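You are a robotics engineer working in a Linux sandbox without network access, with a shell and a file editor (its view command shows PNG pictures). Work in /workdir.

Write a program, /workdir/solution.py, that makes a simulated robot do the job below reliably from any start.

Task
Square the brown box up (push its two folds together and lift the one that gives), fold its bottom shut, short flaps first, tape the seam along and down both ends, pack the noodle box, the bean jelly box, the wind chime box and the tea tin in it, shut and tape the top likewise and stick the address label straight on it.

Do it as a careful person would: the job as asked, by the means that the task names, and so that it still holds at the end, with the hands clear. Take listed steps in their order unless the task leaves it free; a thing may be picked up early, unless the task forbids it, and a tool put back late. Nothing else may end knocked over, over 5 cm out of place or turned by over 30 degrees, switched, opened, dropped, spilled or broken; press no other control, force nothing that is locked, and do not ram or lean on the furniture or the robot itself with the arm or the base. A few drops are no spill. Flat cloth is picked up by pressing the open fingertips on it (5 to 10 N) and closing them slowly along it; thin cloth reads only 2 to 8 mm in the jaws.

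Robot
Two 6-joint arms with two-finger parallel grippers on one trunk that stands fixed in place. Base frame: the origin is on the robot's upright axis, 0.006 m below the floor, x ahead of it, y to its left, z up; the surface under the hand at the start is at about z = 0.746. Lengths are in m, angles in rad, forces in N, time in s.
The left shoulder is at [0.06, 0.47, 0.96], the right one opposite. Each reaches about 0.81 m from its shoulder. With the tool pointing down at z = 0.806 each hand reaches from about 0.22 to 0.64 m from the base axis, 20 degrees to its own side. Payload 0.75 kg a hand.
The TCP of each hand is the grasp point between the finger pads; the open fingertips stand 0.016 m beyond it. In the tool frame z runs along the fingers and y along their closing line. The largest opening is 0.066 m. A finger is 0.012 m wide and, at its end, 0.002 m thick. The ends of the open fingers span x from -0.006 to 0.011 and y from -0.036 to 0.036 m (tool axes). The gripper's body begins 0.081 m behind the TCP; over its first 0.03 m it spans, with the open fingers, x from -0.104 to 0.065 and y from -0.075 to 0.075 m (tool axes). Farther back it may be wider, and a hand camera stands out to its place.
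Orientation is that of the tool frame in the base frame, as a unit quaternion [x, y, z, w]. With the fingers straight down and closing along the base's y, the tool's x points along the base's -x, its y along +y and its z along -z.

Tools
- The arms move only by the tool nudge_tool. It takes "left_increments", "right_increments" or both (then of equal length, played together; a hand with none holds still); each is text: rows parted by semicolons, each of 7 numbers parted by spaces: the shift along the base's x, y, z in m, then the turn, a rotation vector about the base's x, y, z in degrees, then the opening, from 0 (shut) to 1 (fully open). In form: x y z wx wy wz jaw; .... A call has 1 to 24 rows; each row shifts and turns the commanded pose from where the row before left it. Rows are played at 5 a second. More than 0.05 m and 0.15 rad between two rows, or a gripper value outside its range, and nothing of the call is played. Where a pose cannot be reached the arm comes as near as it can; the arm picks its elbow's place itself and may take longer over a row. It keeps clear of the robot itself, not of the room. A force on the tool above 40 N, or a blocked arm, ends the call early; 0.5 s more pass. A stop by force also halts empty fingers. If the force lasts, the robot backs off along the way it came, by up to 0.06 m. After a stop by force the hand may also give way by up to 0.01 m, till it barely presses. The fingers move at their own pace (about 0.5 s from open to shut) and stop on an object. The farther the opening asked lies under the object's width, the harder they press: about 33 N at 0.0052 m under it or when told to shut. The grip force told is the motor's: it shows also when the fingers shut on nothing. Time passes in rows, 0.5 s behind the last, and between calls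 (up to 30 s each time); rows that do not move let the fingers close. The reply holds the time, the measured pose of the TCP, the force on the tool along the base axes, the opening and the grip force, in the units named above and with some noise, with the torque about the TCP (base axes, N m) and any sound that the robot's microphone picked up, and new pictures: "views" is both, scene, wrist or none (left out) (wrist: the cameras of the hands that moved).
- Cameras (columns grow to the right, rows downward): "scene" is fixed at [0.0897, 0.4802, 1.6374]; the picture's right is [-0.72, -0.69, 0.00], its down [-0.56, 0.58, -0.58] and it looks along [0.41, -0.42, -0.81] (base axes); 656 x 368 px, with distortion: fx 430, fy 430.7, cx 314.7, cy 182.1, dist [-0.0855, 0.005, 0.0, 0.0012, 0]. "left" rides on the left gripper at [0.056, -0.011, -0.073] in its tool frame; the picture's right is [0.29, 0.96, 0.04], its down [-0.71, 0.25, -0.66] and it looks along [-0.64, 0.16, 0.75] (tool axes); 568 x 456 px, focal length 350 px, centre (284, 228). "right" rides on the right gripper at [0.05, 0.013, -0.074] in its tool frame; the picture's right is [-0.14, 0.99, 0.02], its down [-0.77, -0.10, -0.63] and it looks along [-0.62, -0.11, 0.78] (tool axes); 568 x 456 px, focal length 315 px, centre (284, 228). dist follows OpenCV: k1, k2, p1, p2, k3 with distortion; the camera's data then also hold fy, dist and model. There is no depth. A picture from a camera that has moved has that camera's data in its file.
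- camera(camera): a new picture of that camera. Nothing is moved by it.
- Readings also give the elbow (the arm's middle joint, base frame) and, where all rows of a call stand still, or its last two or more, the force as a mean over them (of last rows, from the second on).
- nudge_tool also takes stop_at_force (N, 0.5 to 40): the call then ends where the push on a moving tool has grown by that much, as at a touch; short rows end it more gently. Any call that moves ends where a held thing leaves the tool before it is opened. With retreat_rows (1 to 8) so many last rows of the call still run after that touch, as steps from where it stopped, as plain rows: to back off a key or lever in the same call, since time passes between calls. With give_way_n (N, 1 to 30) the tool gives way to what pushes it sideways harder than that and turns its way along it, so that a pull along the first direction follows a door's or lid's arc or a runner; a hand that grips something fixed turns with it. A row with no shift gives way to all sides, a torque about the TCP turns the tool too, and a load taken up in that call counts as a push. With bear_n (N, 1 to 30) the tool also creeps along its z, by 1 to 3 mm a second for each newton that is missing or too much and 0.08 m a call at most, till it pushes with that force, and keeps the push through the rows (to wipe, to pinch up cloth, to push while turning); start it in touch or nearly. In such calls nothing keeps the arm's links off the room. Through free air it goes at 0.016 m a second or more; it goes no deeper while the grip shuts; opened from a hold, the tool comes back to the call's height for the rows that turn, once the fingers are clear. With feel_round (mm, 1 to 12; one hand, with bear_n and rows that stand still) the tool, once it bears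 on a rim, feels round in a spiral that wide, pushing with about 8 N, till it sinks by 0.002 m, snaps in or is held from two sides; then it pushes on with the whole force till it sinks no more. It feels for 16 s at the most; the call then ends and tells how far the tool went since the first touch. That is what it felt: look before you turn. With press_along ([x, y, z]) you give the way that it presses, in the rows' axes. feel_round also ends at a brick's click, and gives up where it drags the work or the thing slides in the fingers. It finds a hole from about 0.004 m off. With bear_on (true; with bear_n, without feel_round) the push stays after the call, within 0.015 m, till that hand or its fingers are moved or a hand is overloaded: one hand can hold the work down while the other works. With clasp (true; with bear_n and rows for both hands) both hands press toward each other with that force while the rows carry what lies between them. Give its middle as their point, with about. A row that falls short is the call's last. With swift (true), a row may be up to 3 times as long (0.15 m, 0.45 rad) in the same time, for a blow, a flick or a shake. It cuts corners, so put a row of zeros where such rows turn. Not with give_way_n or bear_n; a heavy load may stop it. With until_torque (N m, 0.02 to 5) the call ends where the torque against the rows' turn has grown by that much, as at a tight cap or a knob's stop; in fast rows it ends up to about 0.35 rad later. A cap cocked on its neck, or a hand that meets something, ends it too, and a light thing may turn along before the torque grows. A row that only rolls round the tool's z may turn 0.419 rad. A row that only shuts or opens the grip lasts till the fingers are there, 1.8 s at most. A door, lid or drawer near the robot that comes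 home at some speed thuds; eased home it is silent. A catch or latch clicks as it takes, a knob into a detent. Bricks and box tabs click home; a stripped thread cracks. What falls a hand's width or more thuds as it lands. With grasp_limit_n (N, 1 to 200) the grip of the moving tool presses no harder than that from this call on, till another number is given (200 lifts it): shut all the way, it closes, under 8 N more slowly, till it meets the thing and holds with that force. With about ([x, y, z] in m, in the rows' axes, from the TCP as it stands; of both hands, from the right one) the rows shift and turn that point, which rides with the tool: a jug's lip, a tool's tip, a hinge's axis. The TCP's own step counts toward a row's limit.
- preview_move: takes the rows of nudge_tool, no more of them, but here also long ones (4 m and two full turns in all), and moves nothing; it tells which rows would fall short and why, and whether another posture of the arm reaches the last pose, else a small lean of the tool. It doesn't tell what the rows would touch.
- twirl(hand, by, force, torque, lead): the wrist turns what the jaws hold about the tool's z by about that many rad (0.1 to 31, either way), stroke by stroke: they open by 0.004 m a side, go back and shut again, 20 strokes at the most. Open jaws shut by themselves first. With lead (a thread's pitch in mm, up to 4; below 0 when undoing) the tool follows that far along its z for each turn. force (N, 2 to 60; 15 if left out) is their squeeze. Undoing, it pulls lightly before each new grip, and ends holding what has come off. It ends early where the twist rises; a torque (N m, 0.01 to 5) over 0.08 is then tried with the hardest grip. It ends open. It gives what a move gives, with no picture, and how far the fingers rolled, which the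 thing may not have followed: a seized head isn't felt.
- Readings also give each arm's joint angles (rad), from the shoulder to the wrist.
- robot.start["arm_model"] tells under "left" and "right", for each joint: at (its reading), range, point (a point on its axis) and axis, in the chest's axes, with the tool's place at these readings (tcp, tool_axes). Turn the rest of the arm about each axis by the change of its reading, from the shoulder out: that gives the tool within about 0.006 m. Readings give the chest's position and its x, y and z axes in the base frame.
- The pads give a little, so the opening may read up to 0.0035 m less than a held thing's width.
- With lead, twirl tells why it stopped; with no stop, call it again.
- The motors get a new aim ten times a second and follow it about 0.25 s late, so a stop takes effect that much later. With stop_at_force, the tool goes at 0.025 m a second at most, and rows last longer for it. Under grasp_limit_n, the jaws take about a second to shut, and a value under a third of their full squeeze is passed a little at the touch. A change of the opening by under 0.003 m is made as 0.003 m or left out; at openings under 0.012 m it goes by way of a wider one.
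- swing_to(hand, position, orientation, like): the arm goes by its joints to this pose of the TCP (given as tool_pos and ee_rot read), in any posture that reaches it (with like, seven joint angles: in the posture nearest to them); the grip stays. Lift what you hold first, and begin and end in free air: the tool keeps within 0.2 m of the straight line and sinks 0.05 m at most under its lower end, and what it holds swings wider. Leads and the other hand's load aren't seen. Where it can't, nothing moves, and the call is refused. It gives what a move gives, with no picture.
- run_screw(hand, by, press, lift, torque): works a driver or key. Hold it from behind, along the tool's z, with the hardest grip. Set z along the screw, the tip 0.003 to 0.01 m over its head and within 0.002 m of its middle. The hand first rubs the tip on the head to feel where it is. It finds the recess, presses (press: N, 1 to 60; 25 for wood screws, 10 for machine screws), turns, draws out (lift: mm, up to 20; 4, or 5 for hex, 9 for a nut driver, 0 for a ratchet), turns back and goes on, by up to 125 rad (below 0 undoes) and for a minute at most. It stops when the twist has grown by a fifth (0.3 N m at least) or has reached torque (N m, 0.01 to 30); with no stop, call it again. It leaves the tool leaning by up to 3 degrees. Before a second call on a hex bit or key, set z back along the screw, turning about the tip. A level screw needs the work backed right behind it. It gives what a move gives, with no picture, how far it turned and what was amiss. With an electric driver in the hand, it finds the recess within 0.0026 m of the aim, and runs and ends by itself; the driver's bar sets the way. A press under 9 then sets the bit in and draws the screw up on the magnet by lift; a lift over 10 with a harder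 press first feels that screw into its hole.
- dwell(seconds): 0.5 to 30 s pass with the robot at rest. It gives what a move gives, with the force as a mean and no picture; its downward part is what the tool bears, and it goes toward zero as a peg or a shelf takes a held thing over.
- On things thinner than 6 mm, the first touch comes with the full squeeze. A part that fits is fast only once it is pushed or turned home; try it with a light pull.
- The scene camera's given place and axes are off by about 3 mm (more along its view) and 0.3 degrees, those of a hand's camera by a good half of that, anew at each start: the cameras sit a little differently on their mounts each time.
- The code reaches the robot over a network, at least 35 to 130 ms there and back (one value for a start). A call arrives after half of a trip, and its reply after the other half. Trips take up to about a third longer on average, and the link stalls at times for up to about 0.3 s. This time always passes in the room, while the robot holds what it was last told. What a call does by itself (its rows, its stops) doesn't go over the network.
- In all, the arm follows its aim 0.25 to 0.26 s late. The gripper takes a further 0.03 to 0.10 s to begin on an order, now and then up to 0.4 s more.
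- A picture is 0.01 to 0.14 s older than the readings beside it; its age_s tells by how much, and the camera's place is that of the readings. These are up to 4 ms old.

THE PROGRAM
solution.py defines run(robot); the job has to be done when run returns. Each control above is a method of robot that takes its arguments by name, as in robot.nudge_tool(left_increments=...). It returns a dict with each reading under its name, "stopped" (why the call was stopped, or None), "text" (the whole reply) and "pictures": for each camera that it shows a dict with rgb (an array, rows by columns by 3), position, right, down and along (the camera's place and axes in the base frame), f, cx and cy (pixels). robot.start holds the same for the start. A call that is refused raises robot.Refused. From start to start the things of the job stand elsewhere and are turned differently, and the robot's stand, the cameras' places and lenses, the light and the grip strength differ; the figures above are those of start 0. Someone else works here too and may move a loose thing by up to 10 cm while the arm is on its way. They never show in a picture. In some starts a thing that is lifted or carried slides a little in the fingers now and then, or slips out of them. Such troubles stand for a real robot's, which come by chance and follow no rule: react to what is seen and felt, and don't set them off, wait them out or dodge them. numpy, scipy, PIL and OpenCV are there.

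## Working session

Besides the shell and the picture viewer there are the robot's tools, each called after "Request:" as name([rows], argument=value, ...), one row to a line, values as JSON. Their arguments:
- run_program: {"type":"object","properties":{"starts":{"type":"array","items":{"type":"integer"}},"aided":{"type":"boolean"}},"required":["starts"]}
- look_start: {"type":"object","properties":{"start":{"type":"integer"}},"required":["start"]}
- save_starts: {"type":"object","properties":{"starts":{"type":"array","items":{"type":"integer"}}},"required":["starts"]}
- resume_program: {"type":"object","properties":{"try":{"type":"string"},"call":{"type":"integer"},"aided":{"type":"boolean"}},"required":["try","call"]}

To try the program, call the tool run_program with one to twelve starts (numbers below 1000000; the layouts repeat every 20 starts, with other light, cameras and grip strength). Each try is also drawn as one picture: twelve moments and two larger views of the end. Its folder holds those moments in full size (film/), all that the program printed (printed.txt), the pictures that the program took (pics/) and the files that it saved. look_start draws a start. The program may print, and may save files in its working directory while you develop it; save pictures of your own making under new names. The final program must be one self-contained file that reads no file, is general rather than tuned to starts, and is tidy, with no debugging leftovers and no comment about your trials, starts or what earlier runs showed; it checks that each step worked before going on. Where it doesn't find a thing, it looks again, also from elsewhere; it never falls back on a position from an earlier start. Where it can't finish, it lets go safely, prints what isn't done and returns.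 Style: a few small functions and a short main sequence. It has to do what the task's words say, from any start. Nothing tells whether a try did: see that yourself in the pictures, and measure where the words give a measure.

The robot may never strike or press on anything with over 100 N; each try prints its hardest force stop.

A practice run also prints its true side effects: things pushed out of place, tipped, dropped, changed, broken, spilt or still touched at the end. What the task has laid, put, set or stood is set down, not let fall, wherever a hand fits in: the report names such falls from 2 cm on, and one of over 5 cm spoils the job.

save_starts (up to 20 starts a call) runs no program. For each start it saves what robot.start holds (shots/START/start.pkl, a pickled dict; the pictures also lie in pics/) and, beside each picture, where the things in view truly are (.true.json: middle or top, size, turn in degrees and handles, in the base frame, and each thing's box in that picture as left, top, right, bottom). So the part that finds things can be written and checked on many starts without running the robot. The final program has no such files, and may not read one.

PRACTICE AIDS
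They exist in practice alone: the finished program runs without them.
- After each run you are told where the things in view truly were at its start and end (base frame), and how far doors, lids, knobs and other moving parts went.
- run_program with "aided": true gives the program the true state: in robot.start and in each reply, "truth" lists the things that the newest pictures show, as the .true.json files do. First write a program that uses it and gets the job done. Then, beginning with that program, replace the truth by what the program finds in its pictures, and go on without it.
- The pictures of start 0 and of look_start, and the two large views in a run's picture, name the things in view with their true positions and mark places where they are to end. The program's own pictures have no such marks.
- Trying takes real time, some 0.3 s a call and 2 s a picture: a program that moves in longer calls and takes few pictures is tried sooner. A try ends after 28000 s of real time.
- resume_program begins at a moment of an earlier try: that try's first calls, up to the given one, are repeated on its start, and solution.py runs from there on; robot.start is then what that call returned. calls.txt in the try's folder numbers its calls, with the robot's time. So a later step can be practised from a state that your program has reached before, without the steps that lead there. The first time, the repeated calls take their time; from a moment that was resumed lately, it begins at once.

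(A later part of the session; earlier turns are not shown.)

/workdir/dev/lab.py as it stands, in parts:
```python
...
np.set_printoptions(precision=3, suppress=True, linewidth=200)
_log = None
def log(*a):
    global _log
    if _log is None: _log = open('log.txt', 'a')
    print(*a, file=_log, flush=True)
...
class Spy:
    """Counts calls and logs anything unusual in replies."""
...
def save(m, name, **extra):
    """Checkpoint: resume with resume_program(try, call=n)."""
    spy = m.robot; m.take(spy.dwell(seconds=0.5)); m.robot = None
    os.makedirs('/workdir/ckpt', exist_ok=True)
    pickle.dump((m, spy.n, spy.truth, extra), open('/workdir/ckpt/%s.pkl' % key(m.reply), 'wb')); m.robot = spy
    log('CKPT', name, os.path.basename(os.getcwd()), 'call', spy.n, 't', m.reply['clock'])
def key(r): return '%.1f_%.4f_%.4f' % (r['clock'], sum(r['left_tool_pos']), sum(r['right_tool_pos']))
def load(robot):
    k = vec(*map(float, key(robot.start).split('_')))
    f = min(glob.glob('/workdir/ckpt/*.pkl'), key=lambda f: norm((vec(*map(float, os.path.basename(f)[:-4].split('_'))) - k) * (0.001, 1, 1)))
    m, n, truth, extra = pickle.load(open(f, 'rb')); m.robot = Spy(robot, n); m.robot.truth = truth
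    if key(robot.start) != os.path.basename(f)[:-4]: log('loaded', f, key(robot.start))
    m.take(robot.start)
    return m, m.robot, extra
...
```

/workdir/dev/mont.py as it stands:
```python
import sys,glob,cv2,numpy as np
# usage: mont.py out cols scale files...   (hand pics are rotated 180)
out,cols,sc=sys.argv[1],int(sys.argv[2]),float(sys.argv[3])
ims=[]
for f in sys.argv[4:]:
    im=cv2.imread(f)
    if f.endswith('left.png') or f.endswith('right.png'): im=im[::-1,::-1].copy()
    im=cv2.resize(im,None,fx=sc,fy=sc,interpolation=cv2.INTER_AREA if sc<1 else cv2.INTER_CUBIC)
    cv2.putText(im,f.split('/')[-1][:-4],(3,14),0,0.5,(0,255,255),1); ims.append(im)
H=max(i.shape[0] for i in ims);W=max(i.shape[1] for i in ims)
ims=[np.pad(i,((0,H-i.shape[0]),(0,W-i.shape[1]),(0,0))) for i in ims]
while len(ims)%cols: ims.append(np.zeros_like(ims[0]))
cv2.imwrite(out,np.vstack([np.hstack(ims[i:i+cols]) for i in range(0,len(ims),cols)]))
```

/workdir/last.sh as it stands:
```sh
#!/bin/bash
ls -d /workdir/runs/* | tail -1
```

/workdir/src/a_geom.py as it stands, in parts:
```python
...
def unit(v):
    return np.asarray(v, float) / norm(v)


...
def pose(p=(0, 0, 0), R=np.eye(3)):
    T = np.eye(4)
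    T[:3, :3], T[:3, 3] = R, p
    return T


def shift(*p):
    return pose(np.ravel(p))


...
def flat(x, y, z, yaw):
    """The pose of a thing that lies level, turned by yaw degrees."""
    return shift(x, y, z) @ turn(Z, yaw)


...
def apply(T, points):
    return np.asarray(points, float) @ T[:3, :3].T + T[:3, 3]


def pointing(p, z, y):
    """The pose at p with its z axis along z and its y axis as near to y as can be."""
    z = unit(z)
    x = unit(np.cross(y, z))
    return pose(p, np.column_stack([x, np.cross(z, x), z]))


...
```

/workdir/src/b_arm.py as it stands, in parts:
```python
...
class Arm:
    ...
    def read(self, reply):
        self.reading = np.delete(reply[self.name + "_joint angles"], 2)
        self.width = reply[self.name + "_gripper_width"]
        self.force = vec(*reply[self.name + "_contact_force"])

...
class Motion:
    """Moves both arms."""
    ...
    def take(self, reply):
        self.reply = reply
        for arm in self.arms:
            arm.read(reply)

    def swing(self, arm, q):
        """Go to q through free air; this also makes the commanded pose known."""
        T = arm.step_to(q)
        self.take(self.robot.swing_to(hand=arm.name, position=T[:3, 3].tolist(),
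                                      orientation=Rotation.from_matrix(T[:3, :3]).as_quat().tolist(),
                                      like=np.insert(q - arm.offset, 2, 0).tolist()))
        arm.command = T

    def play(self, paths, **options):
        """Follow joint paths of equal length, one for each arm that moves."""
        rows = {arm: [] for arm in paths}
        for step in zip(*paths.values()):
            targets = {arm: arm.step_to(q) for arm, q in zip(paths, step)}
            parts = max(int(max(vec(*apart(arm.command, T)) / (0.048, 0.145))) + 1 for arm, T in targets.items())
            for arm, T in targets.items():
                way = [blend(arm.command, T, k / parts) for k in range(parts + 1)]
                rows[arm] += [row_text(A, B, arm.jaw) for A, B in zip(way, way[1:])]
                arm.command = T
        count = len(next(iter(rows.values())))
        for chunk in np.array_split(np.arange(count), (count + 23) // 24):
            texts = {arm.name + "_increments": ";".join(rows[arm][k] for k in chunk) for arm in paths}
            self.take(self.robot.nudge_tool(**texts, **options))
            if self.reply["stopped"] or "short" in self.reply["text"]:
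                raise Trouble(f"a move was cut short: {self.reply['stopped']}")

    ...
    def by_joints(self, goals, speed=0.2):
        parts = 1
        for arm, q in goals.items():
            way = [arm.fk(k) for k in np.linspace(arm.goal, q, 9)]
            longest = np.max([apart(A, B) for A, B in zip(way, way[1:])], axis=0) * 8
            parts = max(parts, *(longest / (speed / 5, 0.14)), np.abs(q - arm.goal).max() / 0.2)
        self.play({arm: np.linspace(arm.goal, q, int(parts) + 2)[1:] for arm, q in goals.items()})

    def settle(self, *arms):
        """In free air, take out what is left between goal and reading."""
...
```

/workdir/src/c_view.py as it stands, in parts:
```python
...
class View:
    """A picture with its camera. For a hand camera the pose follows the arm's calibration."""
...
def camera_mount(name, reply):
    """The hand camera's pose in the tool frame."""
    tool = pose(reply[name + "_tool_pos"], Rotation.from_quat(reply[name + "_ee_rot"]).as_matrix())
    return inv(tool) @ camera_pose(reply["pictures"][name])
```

View /workdir/start0/pics/000_scene.png

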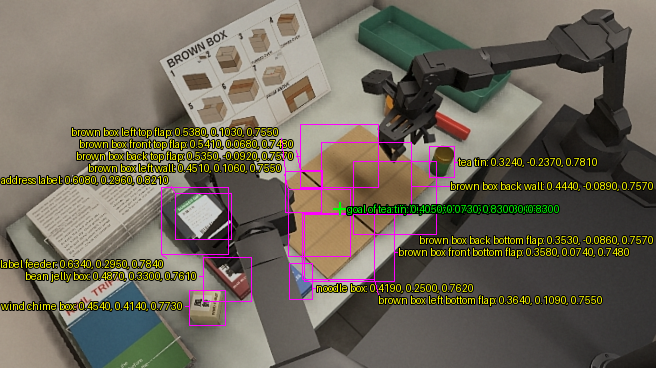

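```bash
cd /workdir && ls runs/012_start7 runs/012_start7/film runs/012_start7/pics pics; cat runs/012_start7/log.txt; cat shots/7/pics/*scene.true.json | head -c 5000
```

```text
pics:

runs/012_start7:
calls.txt
film
film.png
log.txt
pics
printed.txt
solution.py

runs/012_start7/film:
00_0s.png
01_7s.png
02_13s.png
03_15s.png
04_21s.png
05_23s.png
06_28s.png
07_29s.png
08_31s.png
09_32s.png
10_35s.png
11_35s.png

runs/012_start7/pics:
000_left.json
000_left.png
000_right.json
000_right.png
000_scene.json
000_scene.png
010_scene.json
010_scene.png
012_scene.json
012_scene.png
014_scene.json
014_scene.png
015_left.json
015_left.png
016_right.json
016_right.png
019_scene.json
019_scene.png
020_left.json
020_left.png
021_right.json
021_right.png
023_scene.json
023_scene.png
024_left.json
024_left.png
025_right.json
025_right.png
027_scene.json
027_scene.png
028_left.json
028_left.png
029_right.json
029_right.png
032_scene.json
032_scene.png
034_scene.json
034_scene.png
036_scene.json
036_scene.png
038_scene.json
038_scene.png
040_scene.json
040_scene.png
042_scene.json
042_scene.png
044_scene.json
044_scene.png
[0.2 0.2 1.3] [ 0.2 -1.3 -0.3]
[3.1 8.  1.8] [  0.1 -10.1  -3.5] [-18.1  23.   14.8] [-10.6 -14.    6.2]
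10 [  2.3  10.7 -11.6] [-0.4 -7.8 -5. ] [-0.5  9.3 -9.9] [ 0.3 -8.  -9.4]
[8] bbf=0 fbf=0 lbf=0 btf=0 ftf=0 ltf=0 bw=178 lw=2 | [0.408, 0.0, 0.739] -92.0 1 in [0.364, 0.003, 0.822] -92.0
30 [ 3.8  9.8 -9.5] [ 0.5 -7.3 -5.1] [15.1 -2.4 -8.2] [10.7 -4.4 -9.8]
[10] bbf=0 lbf=0 rbf=-0 btf=0 ftf=0 ltf=0 bw=161 lw=19 | [0.409, -0.002, 0.76] -93.0 7 in [0.364, -0.009, 0.841] -93.0
60 [ 2.1  2.8 -1.1] [ 0.5 -2.  -1.6] [ 4.9 -1.   4.1] [-0.9 -2.4  4.3]
[14] bbf=0 fbf=0 lbf=0 rbf=-0 btf=0 ftf=0 ltf=0 rtf=-0 bw=122 lw=58 rw=58 | [0.409, -0.015, 0.781] -93.0 23 in [0.363, -0.045, 0.856] -93.0
CKPT 60 012_start7 call 15 t 18.9
90 [ 4.   4.9 -2.2] [ 1.8 -2.7 -1. ] [-3.   6.9 -6.3] [ 4.4 -3.8 -9.1]
[19] bbf=0 fbf=0 lbf=0 rbf=-0 ftf=0 ltf=0 rtf=-0 bw=91 lw=89 rw=89 | [0.419, -0.034, 0.798] -93.0 34
120 [ 2.9  4.3 -3.2] [-1.2 -0.9 -1.1] [-1.1  5.1 -8.3] [-3.  -4.4 -8.8]
[23] bbf=0 fbf=0 lbf=0 rbf=-0 ftf=0 ltf=0 rtf=-0 bw=59 lw=121 rw=121 | [0.417, -0.064, 0.81] -93.0 42
140 [10.6 12.5 -2.2] [ 4.6 -8.9 -2.2] [-10.7  26.6   6.3] [-11.5 -20.5   6.4]
[27] bbf=0 fbf=0 lbf=0 rbf=0 ltf=0 rtf=-0 bw=45 lw=135 rw=135 | [0.424, -0.082, 0.812] -93.0 43 in [0.376, -0.135, 0.871] -93.0
CKPT 140 012_start7 call 28 t 26.4
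130 [30] bbf=0 fbf=0 lbf=0 rbf=0 ltf=0 rtf=-0 bw=47 lw=133 rw=133 | [0.415, -0.081, 0.812] -92.0 43 in [0.37, -0.135, 0.872] -92.0
120 [32] bbf=0 fbf=0 lbf=0 rbf=0 ltf=0 rtf=-0 bw=57 lw=123 rw=123 | [0.418, -0.069, 0.81] -93.0 41 in [0.372, -0.121, 0.872] -93.0
110 [34] bbf=0 fbf=0 lbf=0 rbf=0 ltf=0 rtf=-0 bw=68 lw=112 rw=112 | [0.418, -0.058, 0.806] -92.0 39 in [0.372, -0.108, 0.87] -92.0
100 [36] bbf=0 fbf=0 lbf=0 rbf=0 ftf=0 ltf=0 rtf=-0 bw=78 lw=102 rw=102 | [0.419, -0.048, 0.803] -92.0 37
90 [38] bbf=0 fbf=0 lbf=0 rbf=0 ltf=0 rtf=-0 bw=88 lw=92 rw=92 | [0.419, -0.041, 0.794] -92.0 32 in [0.373, -0.082, 0.863] -92.0
80 [40] bbf=0 fbf=0 lbf=0 rbf=0 btf=0 ltf=0 rtf=0 bw=107 lw=73 rw=73 | [0.42, -0.018, 0.734] -92.0 0
70 [42] bbf=0 fbf=0 lbf=0 rbf=0 ftf=0 ltf=0 rtf=0 bw=107 lw=73 rw=73 | [0.42, -0.018, 0.734] -92.0 0
{"time_s": 0.0, "things": [{"name": "brown box", "centre": [0.408, 0.0, 0.734], "size": [0.23, 0.101, 0.004], "yaw": -92.0, "tilt": 0, "foot_top_z": [0.732, 0.735]}, {"name": "noodle box", "centre": [0.359, 0.19, 0.747], "size": [0.048, 0.162, 0.03], "yaw": -71.0, "tilt": 0, "foot_top_z": [0.732, 0.762], "box": [294, 180, 321, 248]}, {"name": "brown box inside", "top": [0.363, 0.002, 0.815], "size": [0.218, 0.148], "yaw": -92.0}, {"name": "bean jelly box", "centre": [0.491, 0.348, 0.746], "size": [0.042, 0.119, 0.029], "yaw": 104.0, "tilt": 0, "foot_top_z": [0.732, 0.76], "box": [248, 145, 267, 180]}, {"name": "wind chime box", "centre": [0.297, 0.438, 0.758], "size": [0.051, 0.053, 0.051], "yaw": -158.0, "tilt": 0, "foot_top_z": [0.732, 0.783], "box": [188, 204, 217, 234]}, {"name": "tea tin", "centre": [0.269, -0.338, 0.766], "size": [0.05, 0.05, 0.068], "yaw": -99.0, "tilt": 0, "foot_top_z": [0.732, 0.8], "box": [507, 271, 541, 298]}, {"name": "address label",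 "centre": [0.567, 0.223, 0.807], "size": [0.076, 0.114, 0.0], "yaw": -92.0, "tilt": 0, "foot_top_z": [0.806, 0.808], "box": [289, 105, 328, 150]}, {"name": "brown box back wall", "centre": [0.401, -0.16, 0.743], "moves": "turns", "axis": [-1.0, 0.04, 0.0], "pivot": [0.397, -0.275, 0.741], "now": 178.0, "shut_open": [90.0, 0.0], "box": [400, 193, 498, 252]}, {"name": "brown box back top flap", "centre": [0.493, -0.164, 0.743], "handles": [[0.525, -0.165, 0.743]], "moves": "turns", "axis": [0.04, 1.0, 0.0], "pivot": [0.452, -0.162, 0.743], "now": 0.0, "shut_open": [90.0, 0.0], "box": [408, 168, 499, 212]}, {"name": "brown box back bottom flap", "centre": [0.31, -0.156, 0.743], "handles": [[0.276, -0.192, 0.743]], "moves": "turns", "axis": [-0.04, -1.0, 0.0], "pivot": [0.351, -0.158, 0.743], "now": 0.0, "shut_open": [90.0, 0.0], "box": [396, 232, 493, 284]}, {"name": "brown box left wall", "centre": [0.409, 0.035, 0.74], "moves": "turns", "axis": [-1.0, 0.04, 0.0], "pivot": [0.406, -0.045, 0.741], "now": 2.0, "shut_open": [90.0, 0.0], "box": [337, 183, 407, 230]}, {"name": "brown box front top flap", "centre": [0.499, -0.004, 0.734], "handles": [[0.531, -0.005, 0.734]], "moves": "turns", "axis": [-0.04, -1.0, 0.0], "pivot": [0.459, -0.002, 0.734], "now": 0.0, "shut_open": [90.0, 0.0], "box": [353, 155, 413, 194]}, {"name": "brown box front bottom flap", "centre": [0.317, 0.003, 0.734], "handles": [[0.286, 0.042, 0.734]], "moves": "turns", "axis": [0.04, 1.0, 0.0], "pivot": [0.357, 0.002, 0.734], "now": 0.0, "shut_open": [90.0, 0.0], "box": [331, 233, 422, 271]}, {"name": "brown box left top flap", "centre": [0.497, 0.031, 0.74], "handles": [[0.529, 0.03, 0.74]], "moves": "turns", "axis": [0.04, 1.0, -0.03], "pivot": [0.456, 0.033, 0.74], "now": 0.0, "shut_open": [90.0, 0.0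], "box": [346, 155, 410, 195]}, {"name": "brown box left bottom flap", "centre": [0.322, 0.038, 0.74], "handles": [[0.289, 0.014, 0.741]], "moves": "turns", "axis": [-0.04, -1.0, 0.03], "pivot": [0.363, 0.037, 0.74], "now": 0.0, "shut_open": [90.0, 0.0], "box": [331, 218, 399, 262]}, {"name": "red tape gun", "centre": [0.432, -0.417, 0.761], "size": [0.307, 0.125, 0.058], "yaw": -4.0, "tilt": 0, "foot_top_z": [0.732, 0.79], "handles": [[0.338, -0.427, 0.761]], "box": [529, 170, 590, 290]}]}
```

View /workdir/runs/012_start7/film.png

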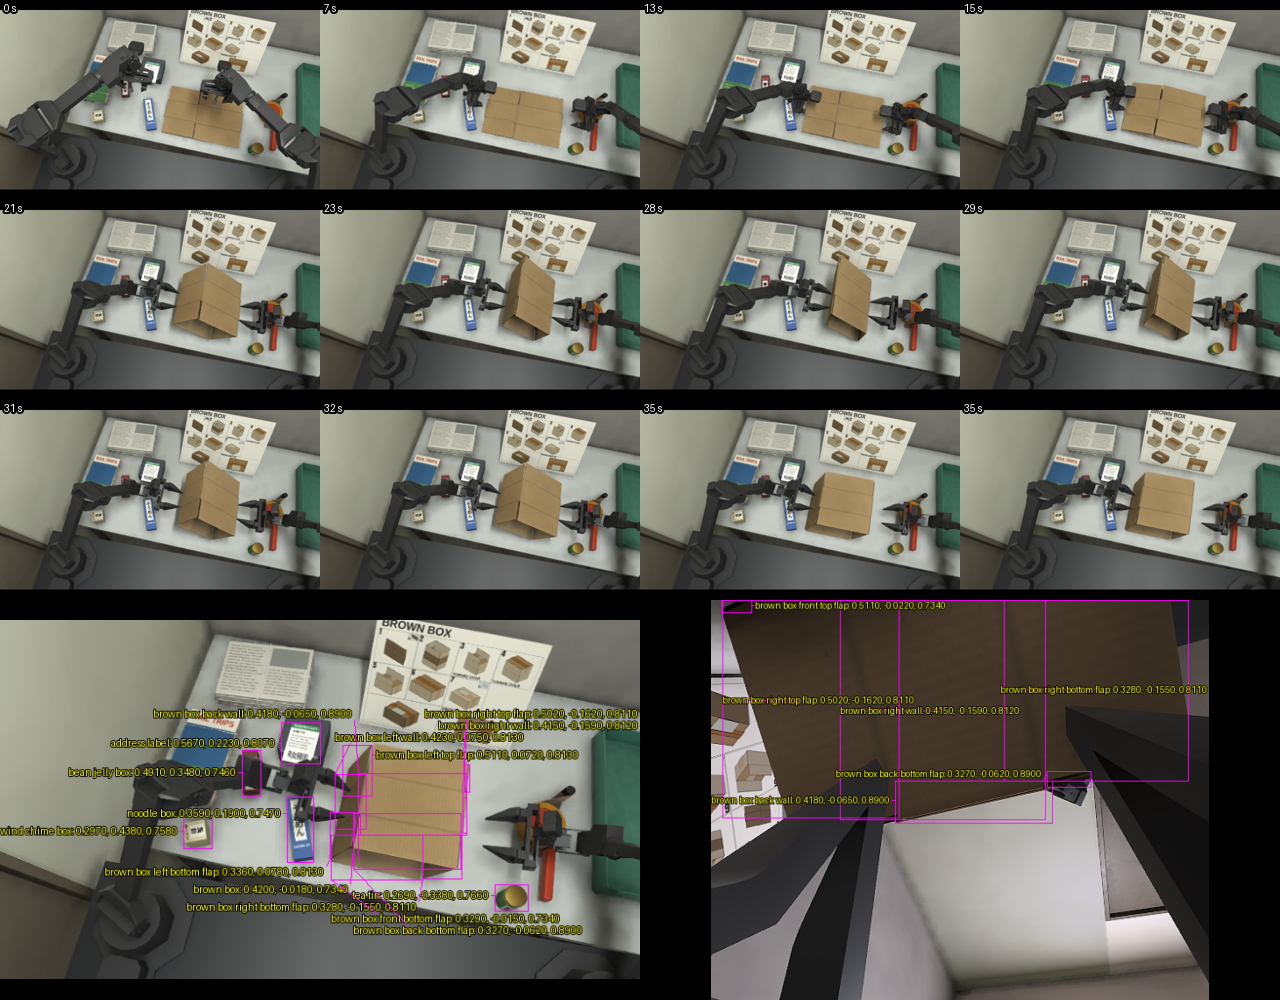

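```bash
cd /workdir && ls runs/004_start0/pics/*.png; python3 -c "
import json,glob
for f in sorted(glob.glob('shots/7/pics/*.true.json')):
    d=json.load(open(f)); print(f,[t['name'] for t in d['things']])
"; cat start0/pics/000_scene.json | head -c 1500
```

```text
runs/004_start0/pics/000_left.png
runs/004_start0/pics/000_right.png
runs/004_start0/pics/000_scene.png
runs/004_start0/pics/004_right.png
runs/004_start0/pics/009_right.png
runs/004_start0/pics/014_right.png
runs/004_start0/pics/019_right.png
runs/004_start0/pics/023_right.png
runs/004_start0/pics/028_right.png
runs/004_start0/pics/033_left.png
runs/004_start0/pics/038_left.png
runs/004_start0/pics/042_left.png
runs/004_start0/pics/048_left.png
shots/7/pics/000_left.true.json ['brown box', 'noodle box', 'brown box inside', 'bean jelly box', 'wind chime box', 'tea tin', 'address label', 'brown box back wall', 'brown box back top flap', 'brown box back bottom flap', 'brown box left wall', 'brown box front top flap', 'brown box front bottom flap', 'brown box left top flap', 'brown box left bottom flap', 'red tape gun']
shots/7/pics/000_right.true.json ['brown box', 'noodle box', 'brown box inside', 'bean jelly box', 'wind chime box', 'tea tin', 'address label', 'brown box back wall', 'brown box back top flap', 'brown box back bottom flap', 'brown box left wall', 'brown box front top flap', 'brown box front bottom flap', 'brown box left top flap', 'brown box left bottom flap', 'red tape gun']
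shots/7/pics/000_scene.true.json ['brown box', 'noodle box', 'brown box inside', 'bean jelly box', 'wind chime box', 'tea tin', 'address label', 'brown box back wall', 'brown box back top flap', 'brown box back bottom flap', 'brown box left wall', 'brown box front top flap', 'brown box front bottom flap', 'brown box left top flap', 'brown box left bottom flap', 'red tape gun']
{"position": [0.0897, 0.4802, 1.6374], "right": [-0.7198, -0.6941, 0.0], "down": [-0.563, 0.5838, -0.585], "along": [0.4061, -0.4211, -0.811], "f": 430.0, "cx": 314.7, "cy": 182.1, "fy": 430.7, "dist": [-0.0855, 0.005, 0.0, 0.0012, 0], "model": "radial", "age_s": 0.063}
```

```bash
cd /workdir && P=runs/004_start0/pics; python3 dev/mont.py tmp/a.png 3 0.9 $P/004_right.png $P/009_right.png $P/014_right.png $P/019_right.png $P/023_right.png $P/028_right.png $P/033_left.png $P/038_left.png $P/048_left.png
```

```text
(no output)
```

View /workdir/tmp/a.png

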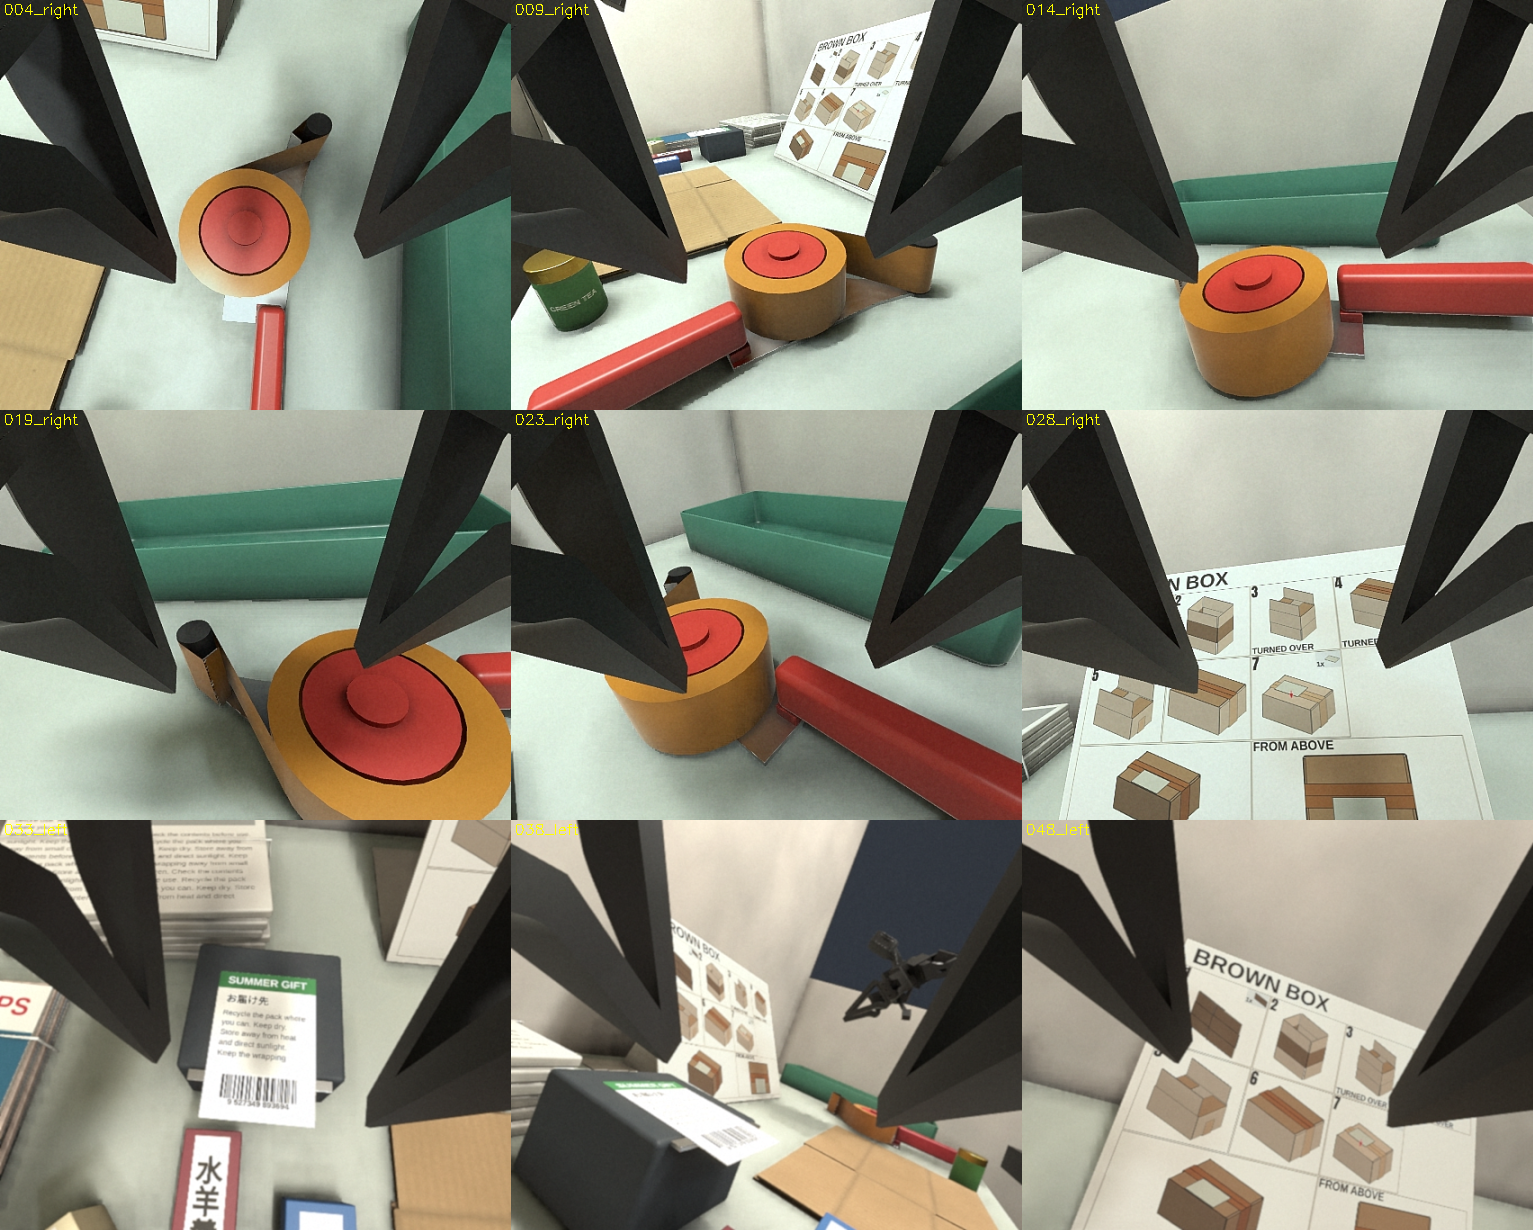

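```bash
cd /workdir && cp solution.py dev/exp_square.py && cat >> dev/lab.py <<'EOF'
def boot7(robot):
    spy=Spy(robot); m=Motion(spy,robot.start); L,R=m.arms
    L.offset=vec(-0.2,-0.1,0.1,0,0.6,-1.1)*0.03; R.offset=vec(0.1,0.1,-0.1,0,-0.3,1.2)*0.03
    for a in m.arms: a.camera=camera_mount(a.name,robot.start); m.swing(a,vec(0.3,-0.3,1.9,0,1.4,0.3))
    return m,spy
def cam_at(arm,target,direction,dist,right):
    """tool pose whose camera looks at target; `right` = picture's right"""
    z=unit(direction); y=unit(np.cross(z,right))
    return pointing(np.asarray(target)-z*dist,z,y)@inv(arm.camera)
def snap(m,arm):
    r=m.robot.camera(camera=arm.name); return View(r['pictures'][arm.name],arm)
def thing(spy,name):
    t=spy.truth[name]; return {k:t[k] for k in ('centre','yaw','tilt','handles','size') if k in t}
EOF
cat > solution.py <<'EOF'
import sys; sys.path.insert(0,'/workdir/dev')
from lab import *
@guard
def run(robot):
    m,spy=boot7(robot); L,R=m.arms
    G=flat(0.432,-0.417,0.732,-4.0)
    V=[]
    for t,d,dist,rt in [((0,0,.05),(0,0,-1),.30,Y),((0.12,-.03,.05),(0,0,-1),.16,Y),((0.12,-.03,.05),(0,0,-1),.16,X),((0.12,-.03,.05),(0,0,-1),.16,-X),((-0.08,-.01,.05),(0,0,-1),.18,Y),
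                        ((0.12,-.04,.03),(-.3,-.7,-1),.17,X),((0.12,-.04,.03),(0,.8,-1),.17,-X),((-0.04,0,.03),(0,.9,-1),.2,-X)]:
        T=cam_at(R,apply(G,t),G[:3,:3]@d,dist,G[:3,:3]@rt)
        try: q=R.ik(T,R.goal)
        except Trouble as e: log(e); continue
        m.go(R,shift(0,0,.05)@R.aim); m.by_joints({R:R.ik(shift(0,0,.03)@T,q)}); m.go(R,T); m.settle(R); V.append(snap(m,R)); log(spy.n,R.goal)
    for v in V: v.arm=None
    pickle.dump(V,open('views.pkl','wb'))
    m.go(R,shift(0,0,.08)@R.aim)
    H=G@pointing((-0.06,-0.017,0.029),-Z,Y)
    m.by_joints({R:R.ik(shift(0,0,.1)@H,vec(0,0,1.5,0,1.5,0))}); m.settle(R)
    save(m,'above',G=G)
EOF
```

```text
(no output)
```

Request:
run_program(starts=[7], aided=true)

```text
start 7: the program ran to its end; ended at 4 s after 3 calls; force stops 0; side effects: none; picture: runs/013_start7/film.png
truly, at the start (base frame, m): brown box middle [0.408, 0.0, 0.734], turned -92.0 degrees; noodle box middle [0.359, 0.19, 0.747], turned -71.0 degrees; brown box inside top [0.363, 0.002, 0.815], turned -92.0 degrees; bean jelly box middle [0.491, 0.348, 0.746], turned 104.0 degrees; wind chime box middle [0.297, 0.438, 0.758], turned -158.0 degrees; tea tin middle [0.269, -0.338, 0.766], turned -99.0 degrees; address label middle [0.567, 0.223, 0.807], turned -92.0 degrees; brown box back wall middle [0.401, -0.16, 0.743], turned to 178.0 degrees (shut 90.0, open 0.0); brown box back top flap middle [0.493, -0.164, 0.743], turned to 0.0 degrees (shut 90.0, open 0.0); brown box back bottom flap middle [0.31, -0.156, 0.743], turned to 0.0 degrees (shut 90.0, open 0.0); brown box left wall middle [0.409, 0.035, 0.74], turned to 2.0 degrees (shut 90.0, open 0.0); brown box front top flap middle [0.499, -0.004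, 0.734], turned to 0.0 degrees (shut 90.0, open 0.0); brown box front bottom flap middle [0.317, 0.003, 0.734], turned to 0.0 degrees (shut 90.0, open 0.0); brown box left top flap middle [0.497, 0.031, 0.74], turned to 0.0 degrees (shut 90.0, open 0.0); brown box left bottom flap middle [0.322, 0.038, 0.74], turned to 0.0 degrees (shut 90.0, open 0.0); red tape gun middle [0.432, -0.417, 0.761], turned -4.0 degrees
truly, at the end (base frame, m): brown box middle [0.408, 0.0, 0.734], turned -92.0 degrees; noodle box middle [0.359, 0.19, 0.747], turned -71.0 degrees; brown box inside top [0.363, 0.002, 0.815], turned -92.0 degrees; bean jelly box middle [0.491, 0.348, 0.746], turned 104.0 degrees; wind chime box middle [0.297, 0.438, 0.758], turned -158.0 degrees; tea tin middle [0.269, -0.338, 0.766], turned -99.0 degrees; address label middle [0.567, 0.223, 0.807], turned -92.0 degrees; red tape gun middle [0.432, -0.417, 0.761], turned -4.0 degrees; magazine bundle middle [0.509, 0.488, 0.75], turned -93.0 degrees; label feeder middle [0.593, 0.222, 0.769], turned -92.0 degrees; brown box right wall middle [0.4, -0.195, 0.736], turned to 2.0 degrees (shut 90.0, open 0.0); brown box back bottom flap middle [0.31, -0.156, 0.743], turned to 0.0 degrees (shut 90.0, open 0.0); brown box back wall middle [0.401, -0.16, 0.743], turned to 178.0 degrees (shut 90.0, open 0.0); brown box right top flap middle [0.487, -0.199, 0.736], turned to -0.0 degrees (shut 90.0, open 0.0); brown box back top flap middle [0.493, -0.164, 0.743], turned to 0.0 degrees (shut 90.0, open 0.0)
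truly, parts that move: brown box back wall turns from 90 (shut) to 0 (open) degrees: 178 at the start, 178 to 178 on the way, 178 at the end; brown box back top flap turns from 90 (shut) to 0 (open) degrees: 0 at the start, 0 to 0 on the way, 0 at the end; brown box back bottom flap turns from 90 (shut) to 0 (open) degrees: 0 at the start, 0 to 0 on the way, 0 at the end; brown box left wall turns from 90 (shut) to 0 (open) degrees: 2 at the start, 2 to 2 on the way, 2 at the end; brown box front top flap turns from 90 (shut) to 0 (open) degrees: 0 at the start, 0 to 0 on the way, 0 at the end; brown box front bottom flap turns from 90 (shut) to 0 (open) degrees: 0 at the start, 0 to 0 on the way, 0 at the end; brown box left top flap turns from 90 (shut) to 0 (open) degrees: 0 at the start, 0 to 0 on the way, 0 at the end; brown box left bottom flap turns from 90 (shut) to 0 (open) degrees: 0 at the start, 0 to 0 on the way, 0 at the end
```

```bash
cd /workdir && R=$(./last.sh); cat $R/log.txt; python3 dev/mont.py tmp/a.png 3 0.9 $(ls $R/pics/*right.png | tail -n +2)
```

```text
         ~^^^^^^^
  File "solution.py", line 13, in run
    m.go(R,shift(0,0,.05)@R.aim); m.by_joints({R:R.ik(shift(0,0,.03)@T,q)}); m.go(R,T); m.settle(R); V.append(snap(m,R)); log(spy.n,R.goal)
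                                                 ~~~~^^^^^^^^^^^^^^^^^^^^
  File "/workdir/src/b_arm.py", line 75, in ik
    raise Trouble(f"the {self.name} hand cannot reach {T[:3, 3].round(3)}")
lab.Trouble: the right hand cannot reach [ 0.426 -0.412  1.025]
Traceback (most recent call last):
  File "/workdir/dev/mont.py", line 10, in <module>
    H=max(i.shape[0] for i in ims);W=max(i.shape[1] for i in ims)
ValueError: max() iterable argument is empty
```

View /workdir/tmp/a.png

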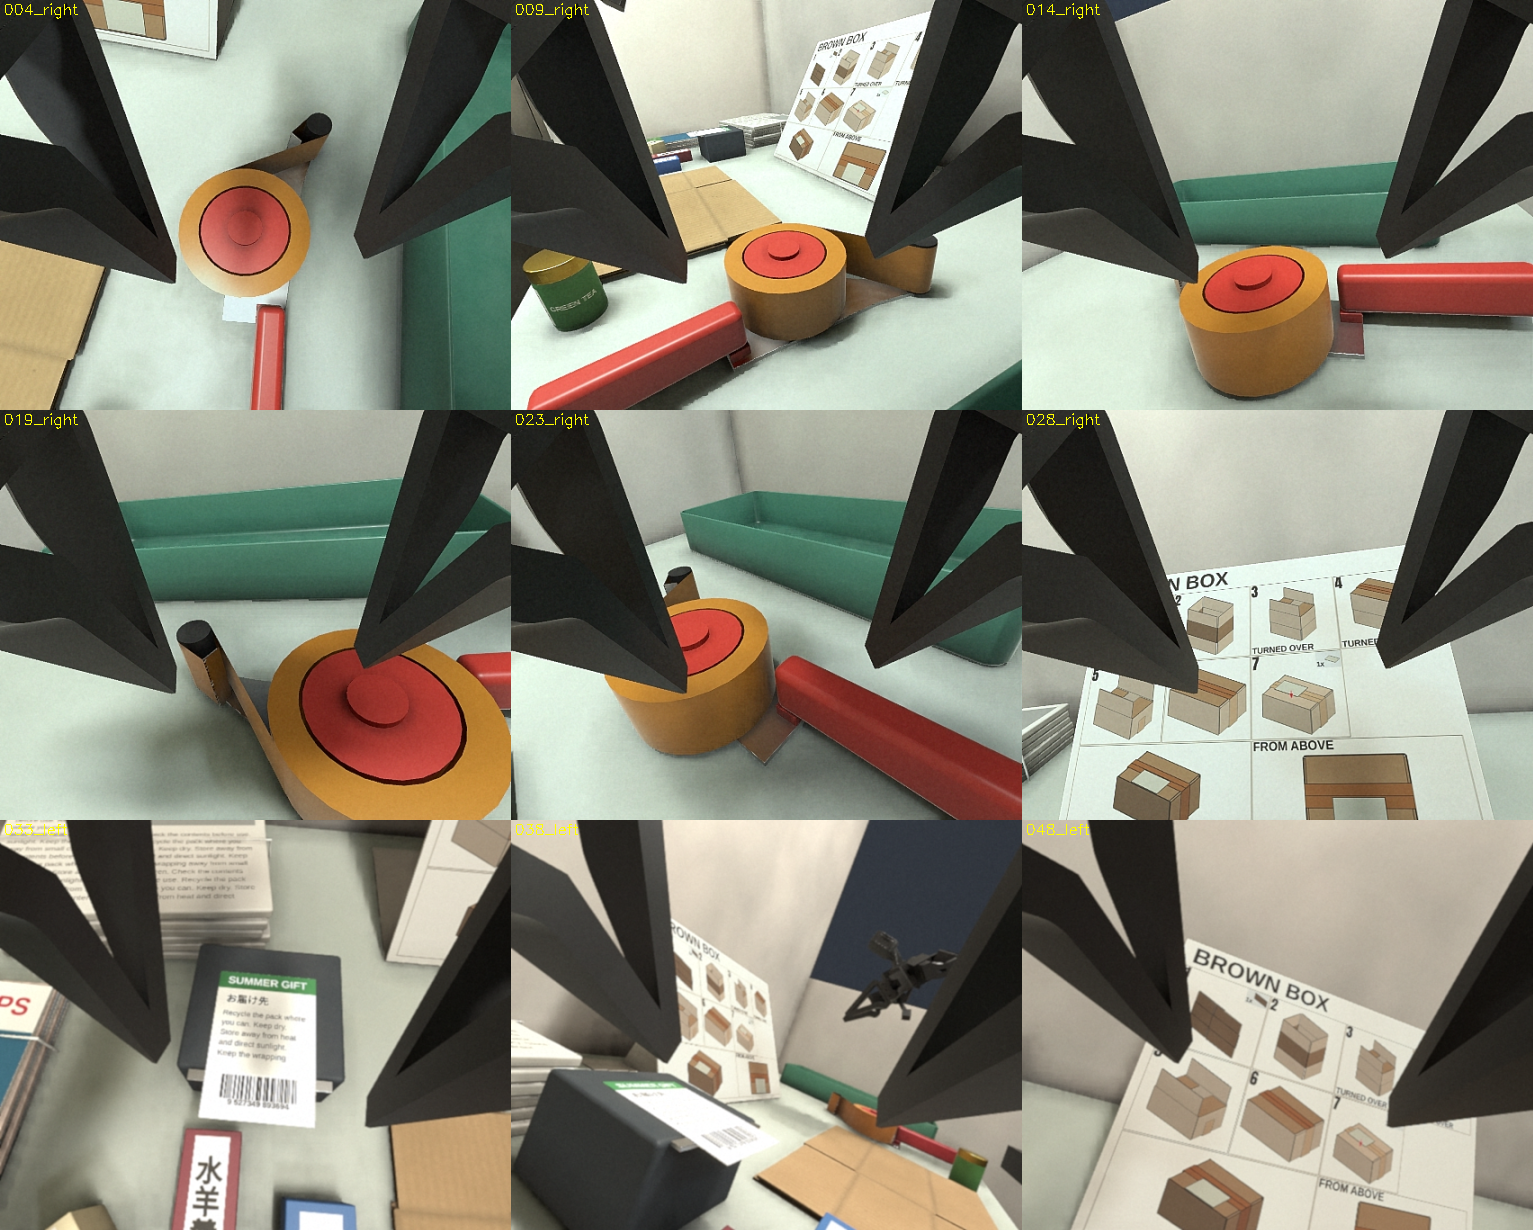

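```bash
cd /workdir && cat > dev/dry.py <<'EOF'
"""Kinematics-only dry run of solution.py: python3 dev/dry.py START | ckptfile"""
import sys,os,pickle,copy; sys.path.insert(0,'/workdir/dev'); sys.path.insert(0,'/workdir')
os.makedirs('/workdir/tmp/dry',exist_ok=True); arg=sys.argv[1]; os.chdir('/workdir/tmp/dry'); open('log.txt','w')
import lab; from lab import *
lab.DRY=True
class Fake:
    class Refused(Exception): pass
    def __init__(s,start): s.start=start; s.state=dict(start); s.arms={n:Arm(n,start) for n in('left','right')}; s.t=0
    def out(s,pics={}): return dict(s.state,pictures=pics,text='taken',stopped=None,truth=[],clock=s.t)
    def put(s,a,near):
        q=a.ik(a.command,near); a.reading=q; q=q+a.sag(q); s.state[a.name+'_joint angles']=np.insert(q,2,0)
    def swing_to(s,hand,position,orientation,like):
        a=s.arms[hand]; a.command=pose(position,Rotation.from_quat(orientation).as_matrix()); s.put(a,np.delete(like,2)); s.t+=2; return s.out()
    def nudge_tool(s,**k):
        for n,a in s.arms.items():
            rows=[r for r in k.get(n+'_increments','').split(';') if r]
            for r in rows:
                v=vec(*r.split()); a.command=pose(a.command[:3,3]+v[:3],rot(np.radians(v[3:6]))@a.command[:3,:3]); s.put(a,a.reading); s.state[n+'_gripper_width']=v[6]*.066
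            if rows: N=len(rows)
        s.t+=N/5+.6; return s.out()
    def dwell(s,seconds): s.t+=seconds; return s.out()
    def camera(s,camera): return s.out({camera:s.start['pictures'][camera]})
if arg.isdigit(): f=Fake(pickle.load(open(f'/workdir/shots/{arg}/start.pkl','rb')))
else:
    f=Fake(pickle.load(open('/workdir/shots/7/start.pkl','rb')))
    name=[l.split()[-1] for l in open('/workdir/ckpt/index.txt') if l.split()[0]==arg][-1]
    m=pickle.load(open('/workdir/ckpt/'+name+'.pkl','rb'))[0]; f.start=dict(m.reply,pictures=f.start['pictures']); f.state=dict(m.reply)
    for a in m.arms: f.arms[a.name].command=a.command; f.arms[a.name].reading=a.reading
import solution; solution.run(f)
txt=open('log.txt').read()
print(txt if len(sys.argv)>2 else txt[txt.find('  File'):] if '  File' in txt else 'dry ok', 't=%.0f'%f.t)
EOF
python3 - <<'EOF'
s=open('/workdir/dev/lab.py').read()
s=s.replace("""    spy = m.robot; m.take(spy.dwell(seconds=0.5)); m.robot = None
""","""    if DRY: return
    spy = m.robot; m.take(spy.dwell(seconds=0.5)); m.robot = None
    print(name, os.path.basename(os.getcwd()), spy.n, key(m.reply), file=open('/workdir/ckpt/index.txt', 'a'))
""").replace("_log = None\n","_log = None; DRY = False\n",1).replace("t=spy.truth[name];","t=spy.truth.get(name,{});")
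open('/workdir/dev/lab.py','w').write(s)
EOF
python3 -c "
import pickle; s=pickle.load(open('shots/7/start.pkl','rb')); print(s['arm_model']['right']['range'])"
cat > solution.py <<'EOF'
import sys; sys.path.insert(0,'/workdir/dev')
from lab import *
@guard
def run(robot):
    m,spy=boot7(robot); L,R=m.arms
    G=flat(0.432,-0.417,0.732,-4.0)
    V=[]
    for t,d,dist,rt in [((0,0,.05),(0.2,0,-1),.28,Y),((0.12,-.03,.05),(0.15,0,-1),.16,Y),((0.12,-.03,.05),(0,0,-1),.16,X),((0.12,-.04,.03),(-.1,-.7,-1),.17,X),((-0.08,-.01,.05),(0,0,-1),.18,Y),((0.12,-.03,.05),(0,0,-1),.16,-X),
                        ((0.12,-.04,.03),(0,.8,-1),.17,-X),((-0.04,0,.03),(0,.9,-1),.2,-X),((0,0,.05),(0,0,-1),.28,-X)]:
        T=cam_at(R,apply(G,t),G[:3,:3]@d,dist,G[:3,:3]@rt)
        try: q=R.ik(T,vec(0,0,1.5,0,1.5,0))
        except Trouble as e: log(e); continue
        m.by_joints({R:(q+R.goal)/2-vec(0,.25,0,0,0,0)}); m.by_joints({R:q}); m.settle(R); V.append(snap(m,R)); log(spy.n,R.goal)
    for v in V: v.arm=None
    pickle.dump(V,open('views.pkl','wb'))
    H=G@pointing((-0.06,-0.017,0.029),-Z,Y)
    m.by_joints({R:R.ik(shift(0,0,.1)@H,vec(0,0,1.5,0,1.5,0))}); m.settle(R)
    save(m,'above',G=G)
EOF
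python3 dev/dry.py 7 v
```

```text
[[-3.05433, 3.05433], [-1.81514, 1.22173], [0.0, 0.0], [0.03491, 3.10669], [-3.05433, 3.05433], [-1.8326, 2.19911], [-3.05433, 3.05433]]
8 [ 0.136  0.285  1.576  0.079  1.779 -0.085]
14 [ 0.03   0.984  0.763  0.033  1.946 -0.185]
20 [-0.218  0.696  1.376  0.719  1.303  0.851]
26 [0.07  0.73  1.248 0.11  1.235 1.437]
32 [ 0.117  0.425  1.793  0.099  1.62  -0.134]
38 [ 0.275  0.718  1.333 -0.674  1.392 -1.287]
44 [-0.095  0.602  1.494 -0.031  1.024 -1.863]
47 [-0.093  0.14   2.19   0.045  0.79  -1.907]
53 [ 0.443  0.248  1.691 -0.61   1.573 -1.231]
 t=58
```

Request:
run_program(starts=[7], aided=true)

```text
start 7: the program ran to its end; ended at 55 s after 49 calls; force stops 0; side effects: none; picture: runs/014_start7/film.png
truly, at the start (base frame, m): brown box middle [0.408, 0.0, 0.734], turned -92.0 degrees; noodle box middle [0.359, 0.19, 0.747], turned -71.0 degrees; brown box inside top [0.363, 0.002, 0.815], turned -92.0 degrees; bean jelly box middle [0.491, 0.348, 0.746], turned 104.0 degrees; wind chime box middle [0.297, 0.438, 0.758], turned -158.0 degrees; tea tin middle [0.269, -0.338, 0.766], turned -99.0 degrees; address label middle [0.567, 0.223, 0.807], turned -92.0 degrees; brown box back wall middle [0.401, -0.16, 0.743], turned to 178.0 degrees (shut 90.0, open 0.0); brown box back top flap middle [0.493, -0.164, 0.743], turned to 0.0 degrees (shut 90.0, open 0.0); brown box back bottom flap middle [0.31, -0.156, 0.743], turned to 0.0 degrees (shut 90.0, open 0.0); brown box left wall middle [0.409, 0.035, 0.74], turned to 2.0 degrees (shut 90.0, open 0.0); brown box front top flap middle [0.499, -0.004, 0.734], turned to 0.0 degrees (shut 90.0, open 0.0); brown box front bottom flap middle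 [0.317, 0.003, 0.734], turned to 0.0 degrees (shut 90.0, open 0.0); brown box left top flap middle [0.497, 0.031, 0.74], turned to 0.0 degrees (shut 90.0, open 0.0); brown box left bottom flap middle [0.322, 0.038, 0.74], turned to 0.0 degrees (shut 90.0, open 0.0); red tape gun middle [0.432, -0.417, 0.761], turned -4.0 degrees
truly, at the end (base frame, m): brown box middle [0.408, 0.0, 0.734], turned -92.0 degrees; noodle box middle [0.359, 0.19, 0.747], turned -71.0 degrees; brown box inside top [0.363, 0.002, 0.815], turned -92.0 degrees; bean jelly box middle [0.491, 0.348, 0.746], turned 104.0 degrees; wind chime box middle [0.297, 0.438, 0.758], turned -158.0 degrees; tea tin middle [0.269, -0.338, 0.766], turned -99.0 degrees; address label middle [0.567, 0.223, 0.807], turned -92.0 degrees; red tape gun middle [0.432, -0.417, 0.761], turned -4.0 degrees; brown box right wall middle [0.4, -0.195, 0.736], turned to 2.0 degrees (shut 90.0, open 0.0); brown box right top flap middle [0.487, -0.199, 0.736], turned to -0.0 degrees (shut 90.0, open 0.0); brown box back wall middle [0.401, -0.16, 0.743], turned to 178.0 degrees (shut 90.0, open 0.0); recycling crate middle [0.546, -0.647, 0.766], turned -92.0 degrees; brown box back bottom flap middle [0.31, -0.156, 0.743], turned to 0.0 degrees (shut 90.0, open 0.0); brown box back top flap middle [0.493, -0.164, 0.743], turned to 0.0 degrees (shut 90.0, open 0.0); magazine bundle middle [0.509, 0.488, 0.75], turned -93.0 degrees; label feeder middle [0.593, 0.222, 0.769], turned -92.0 degrees
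truly, parts that move: brown box back wall turns from 90 (shut) to 0 (open) degrees: 178 at the start, 178 to 178 on the way, 178 at the end; brown box back top flap turns from 90 (shut) to 0 (open) degrees: 0 at the start, 0 to 0 on the way, 0 at the end; brown box back bottom flap turns from 90 (shut) to 0 (open) degrees: 0 at the start, 0 to 0 on the way, 0 at the end; brown box left wall turns from 90 (shut) to 0 (open) degrees: 2 at the start, 2 to 2 on the way, 2 at the end; brown box front top flap turns from 90 (shut) to 0 (open) degrees: 0 at the start, 0 to 0 on the way, 0 at the end; brown box front bottom flap turns from 90 (shut) to 0 (open) degrees: 0 at the start, 0 to 0 on the way, 0 at the end; brown box left top flap turns from 90 (shut) to 0 (open) degrees: 0 at the start, 0 to 0 on the way, 0 at the end; brown box left bottom flap turns from 90 (shut) to 0 (open) degrees: 0 at the start, 0 to 0 on the way, 0 at the end
```

```bash
cd /workdir && R=$(./last.sh); cat $R/log.txt | tail -3; rm tmp/a.png; python3 dev/mont.py tmp/a.png 3 0.9 $(ls $R/pics/*right.png | tail -n +2)
```

```text
40 [-0.093  0.14   2.19   0.045  0.79  -1.907]
46 [ 0.443  0.248  1.691 -0.61   1.573 -1.231]
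CKPT above 014_start7 call 49 t 54.5
```

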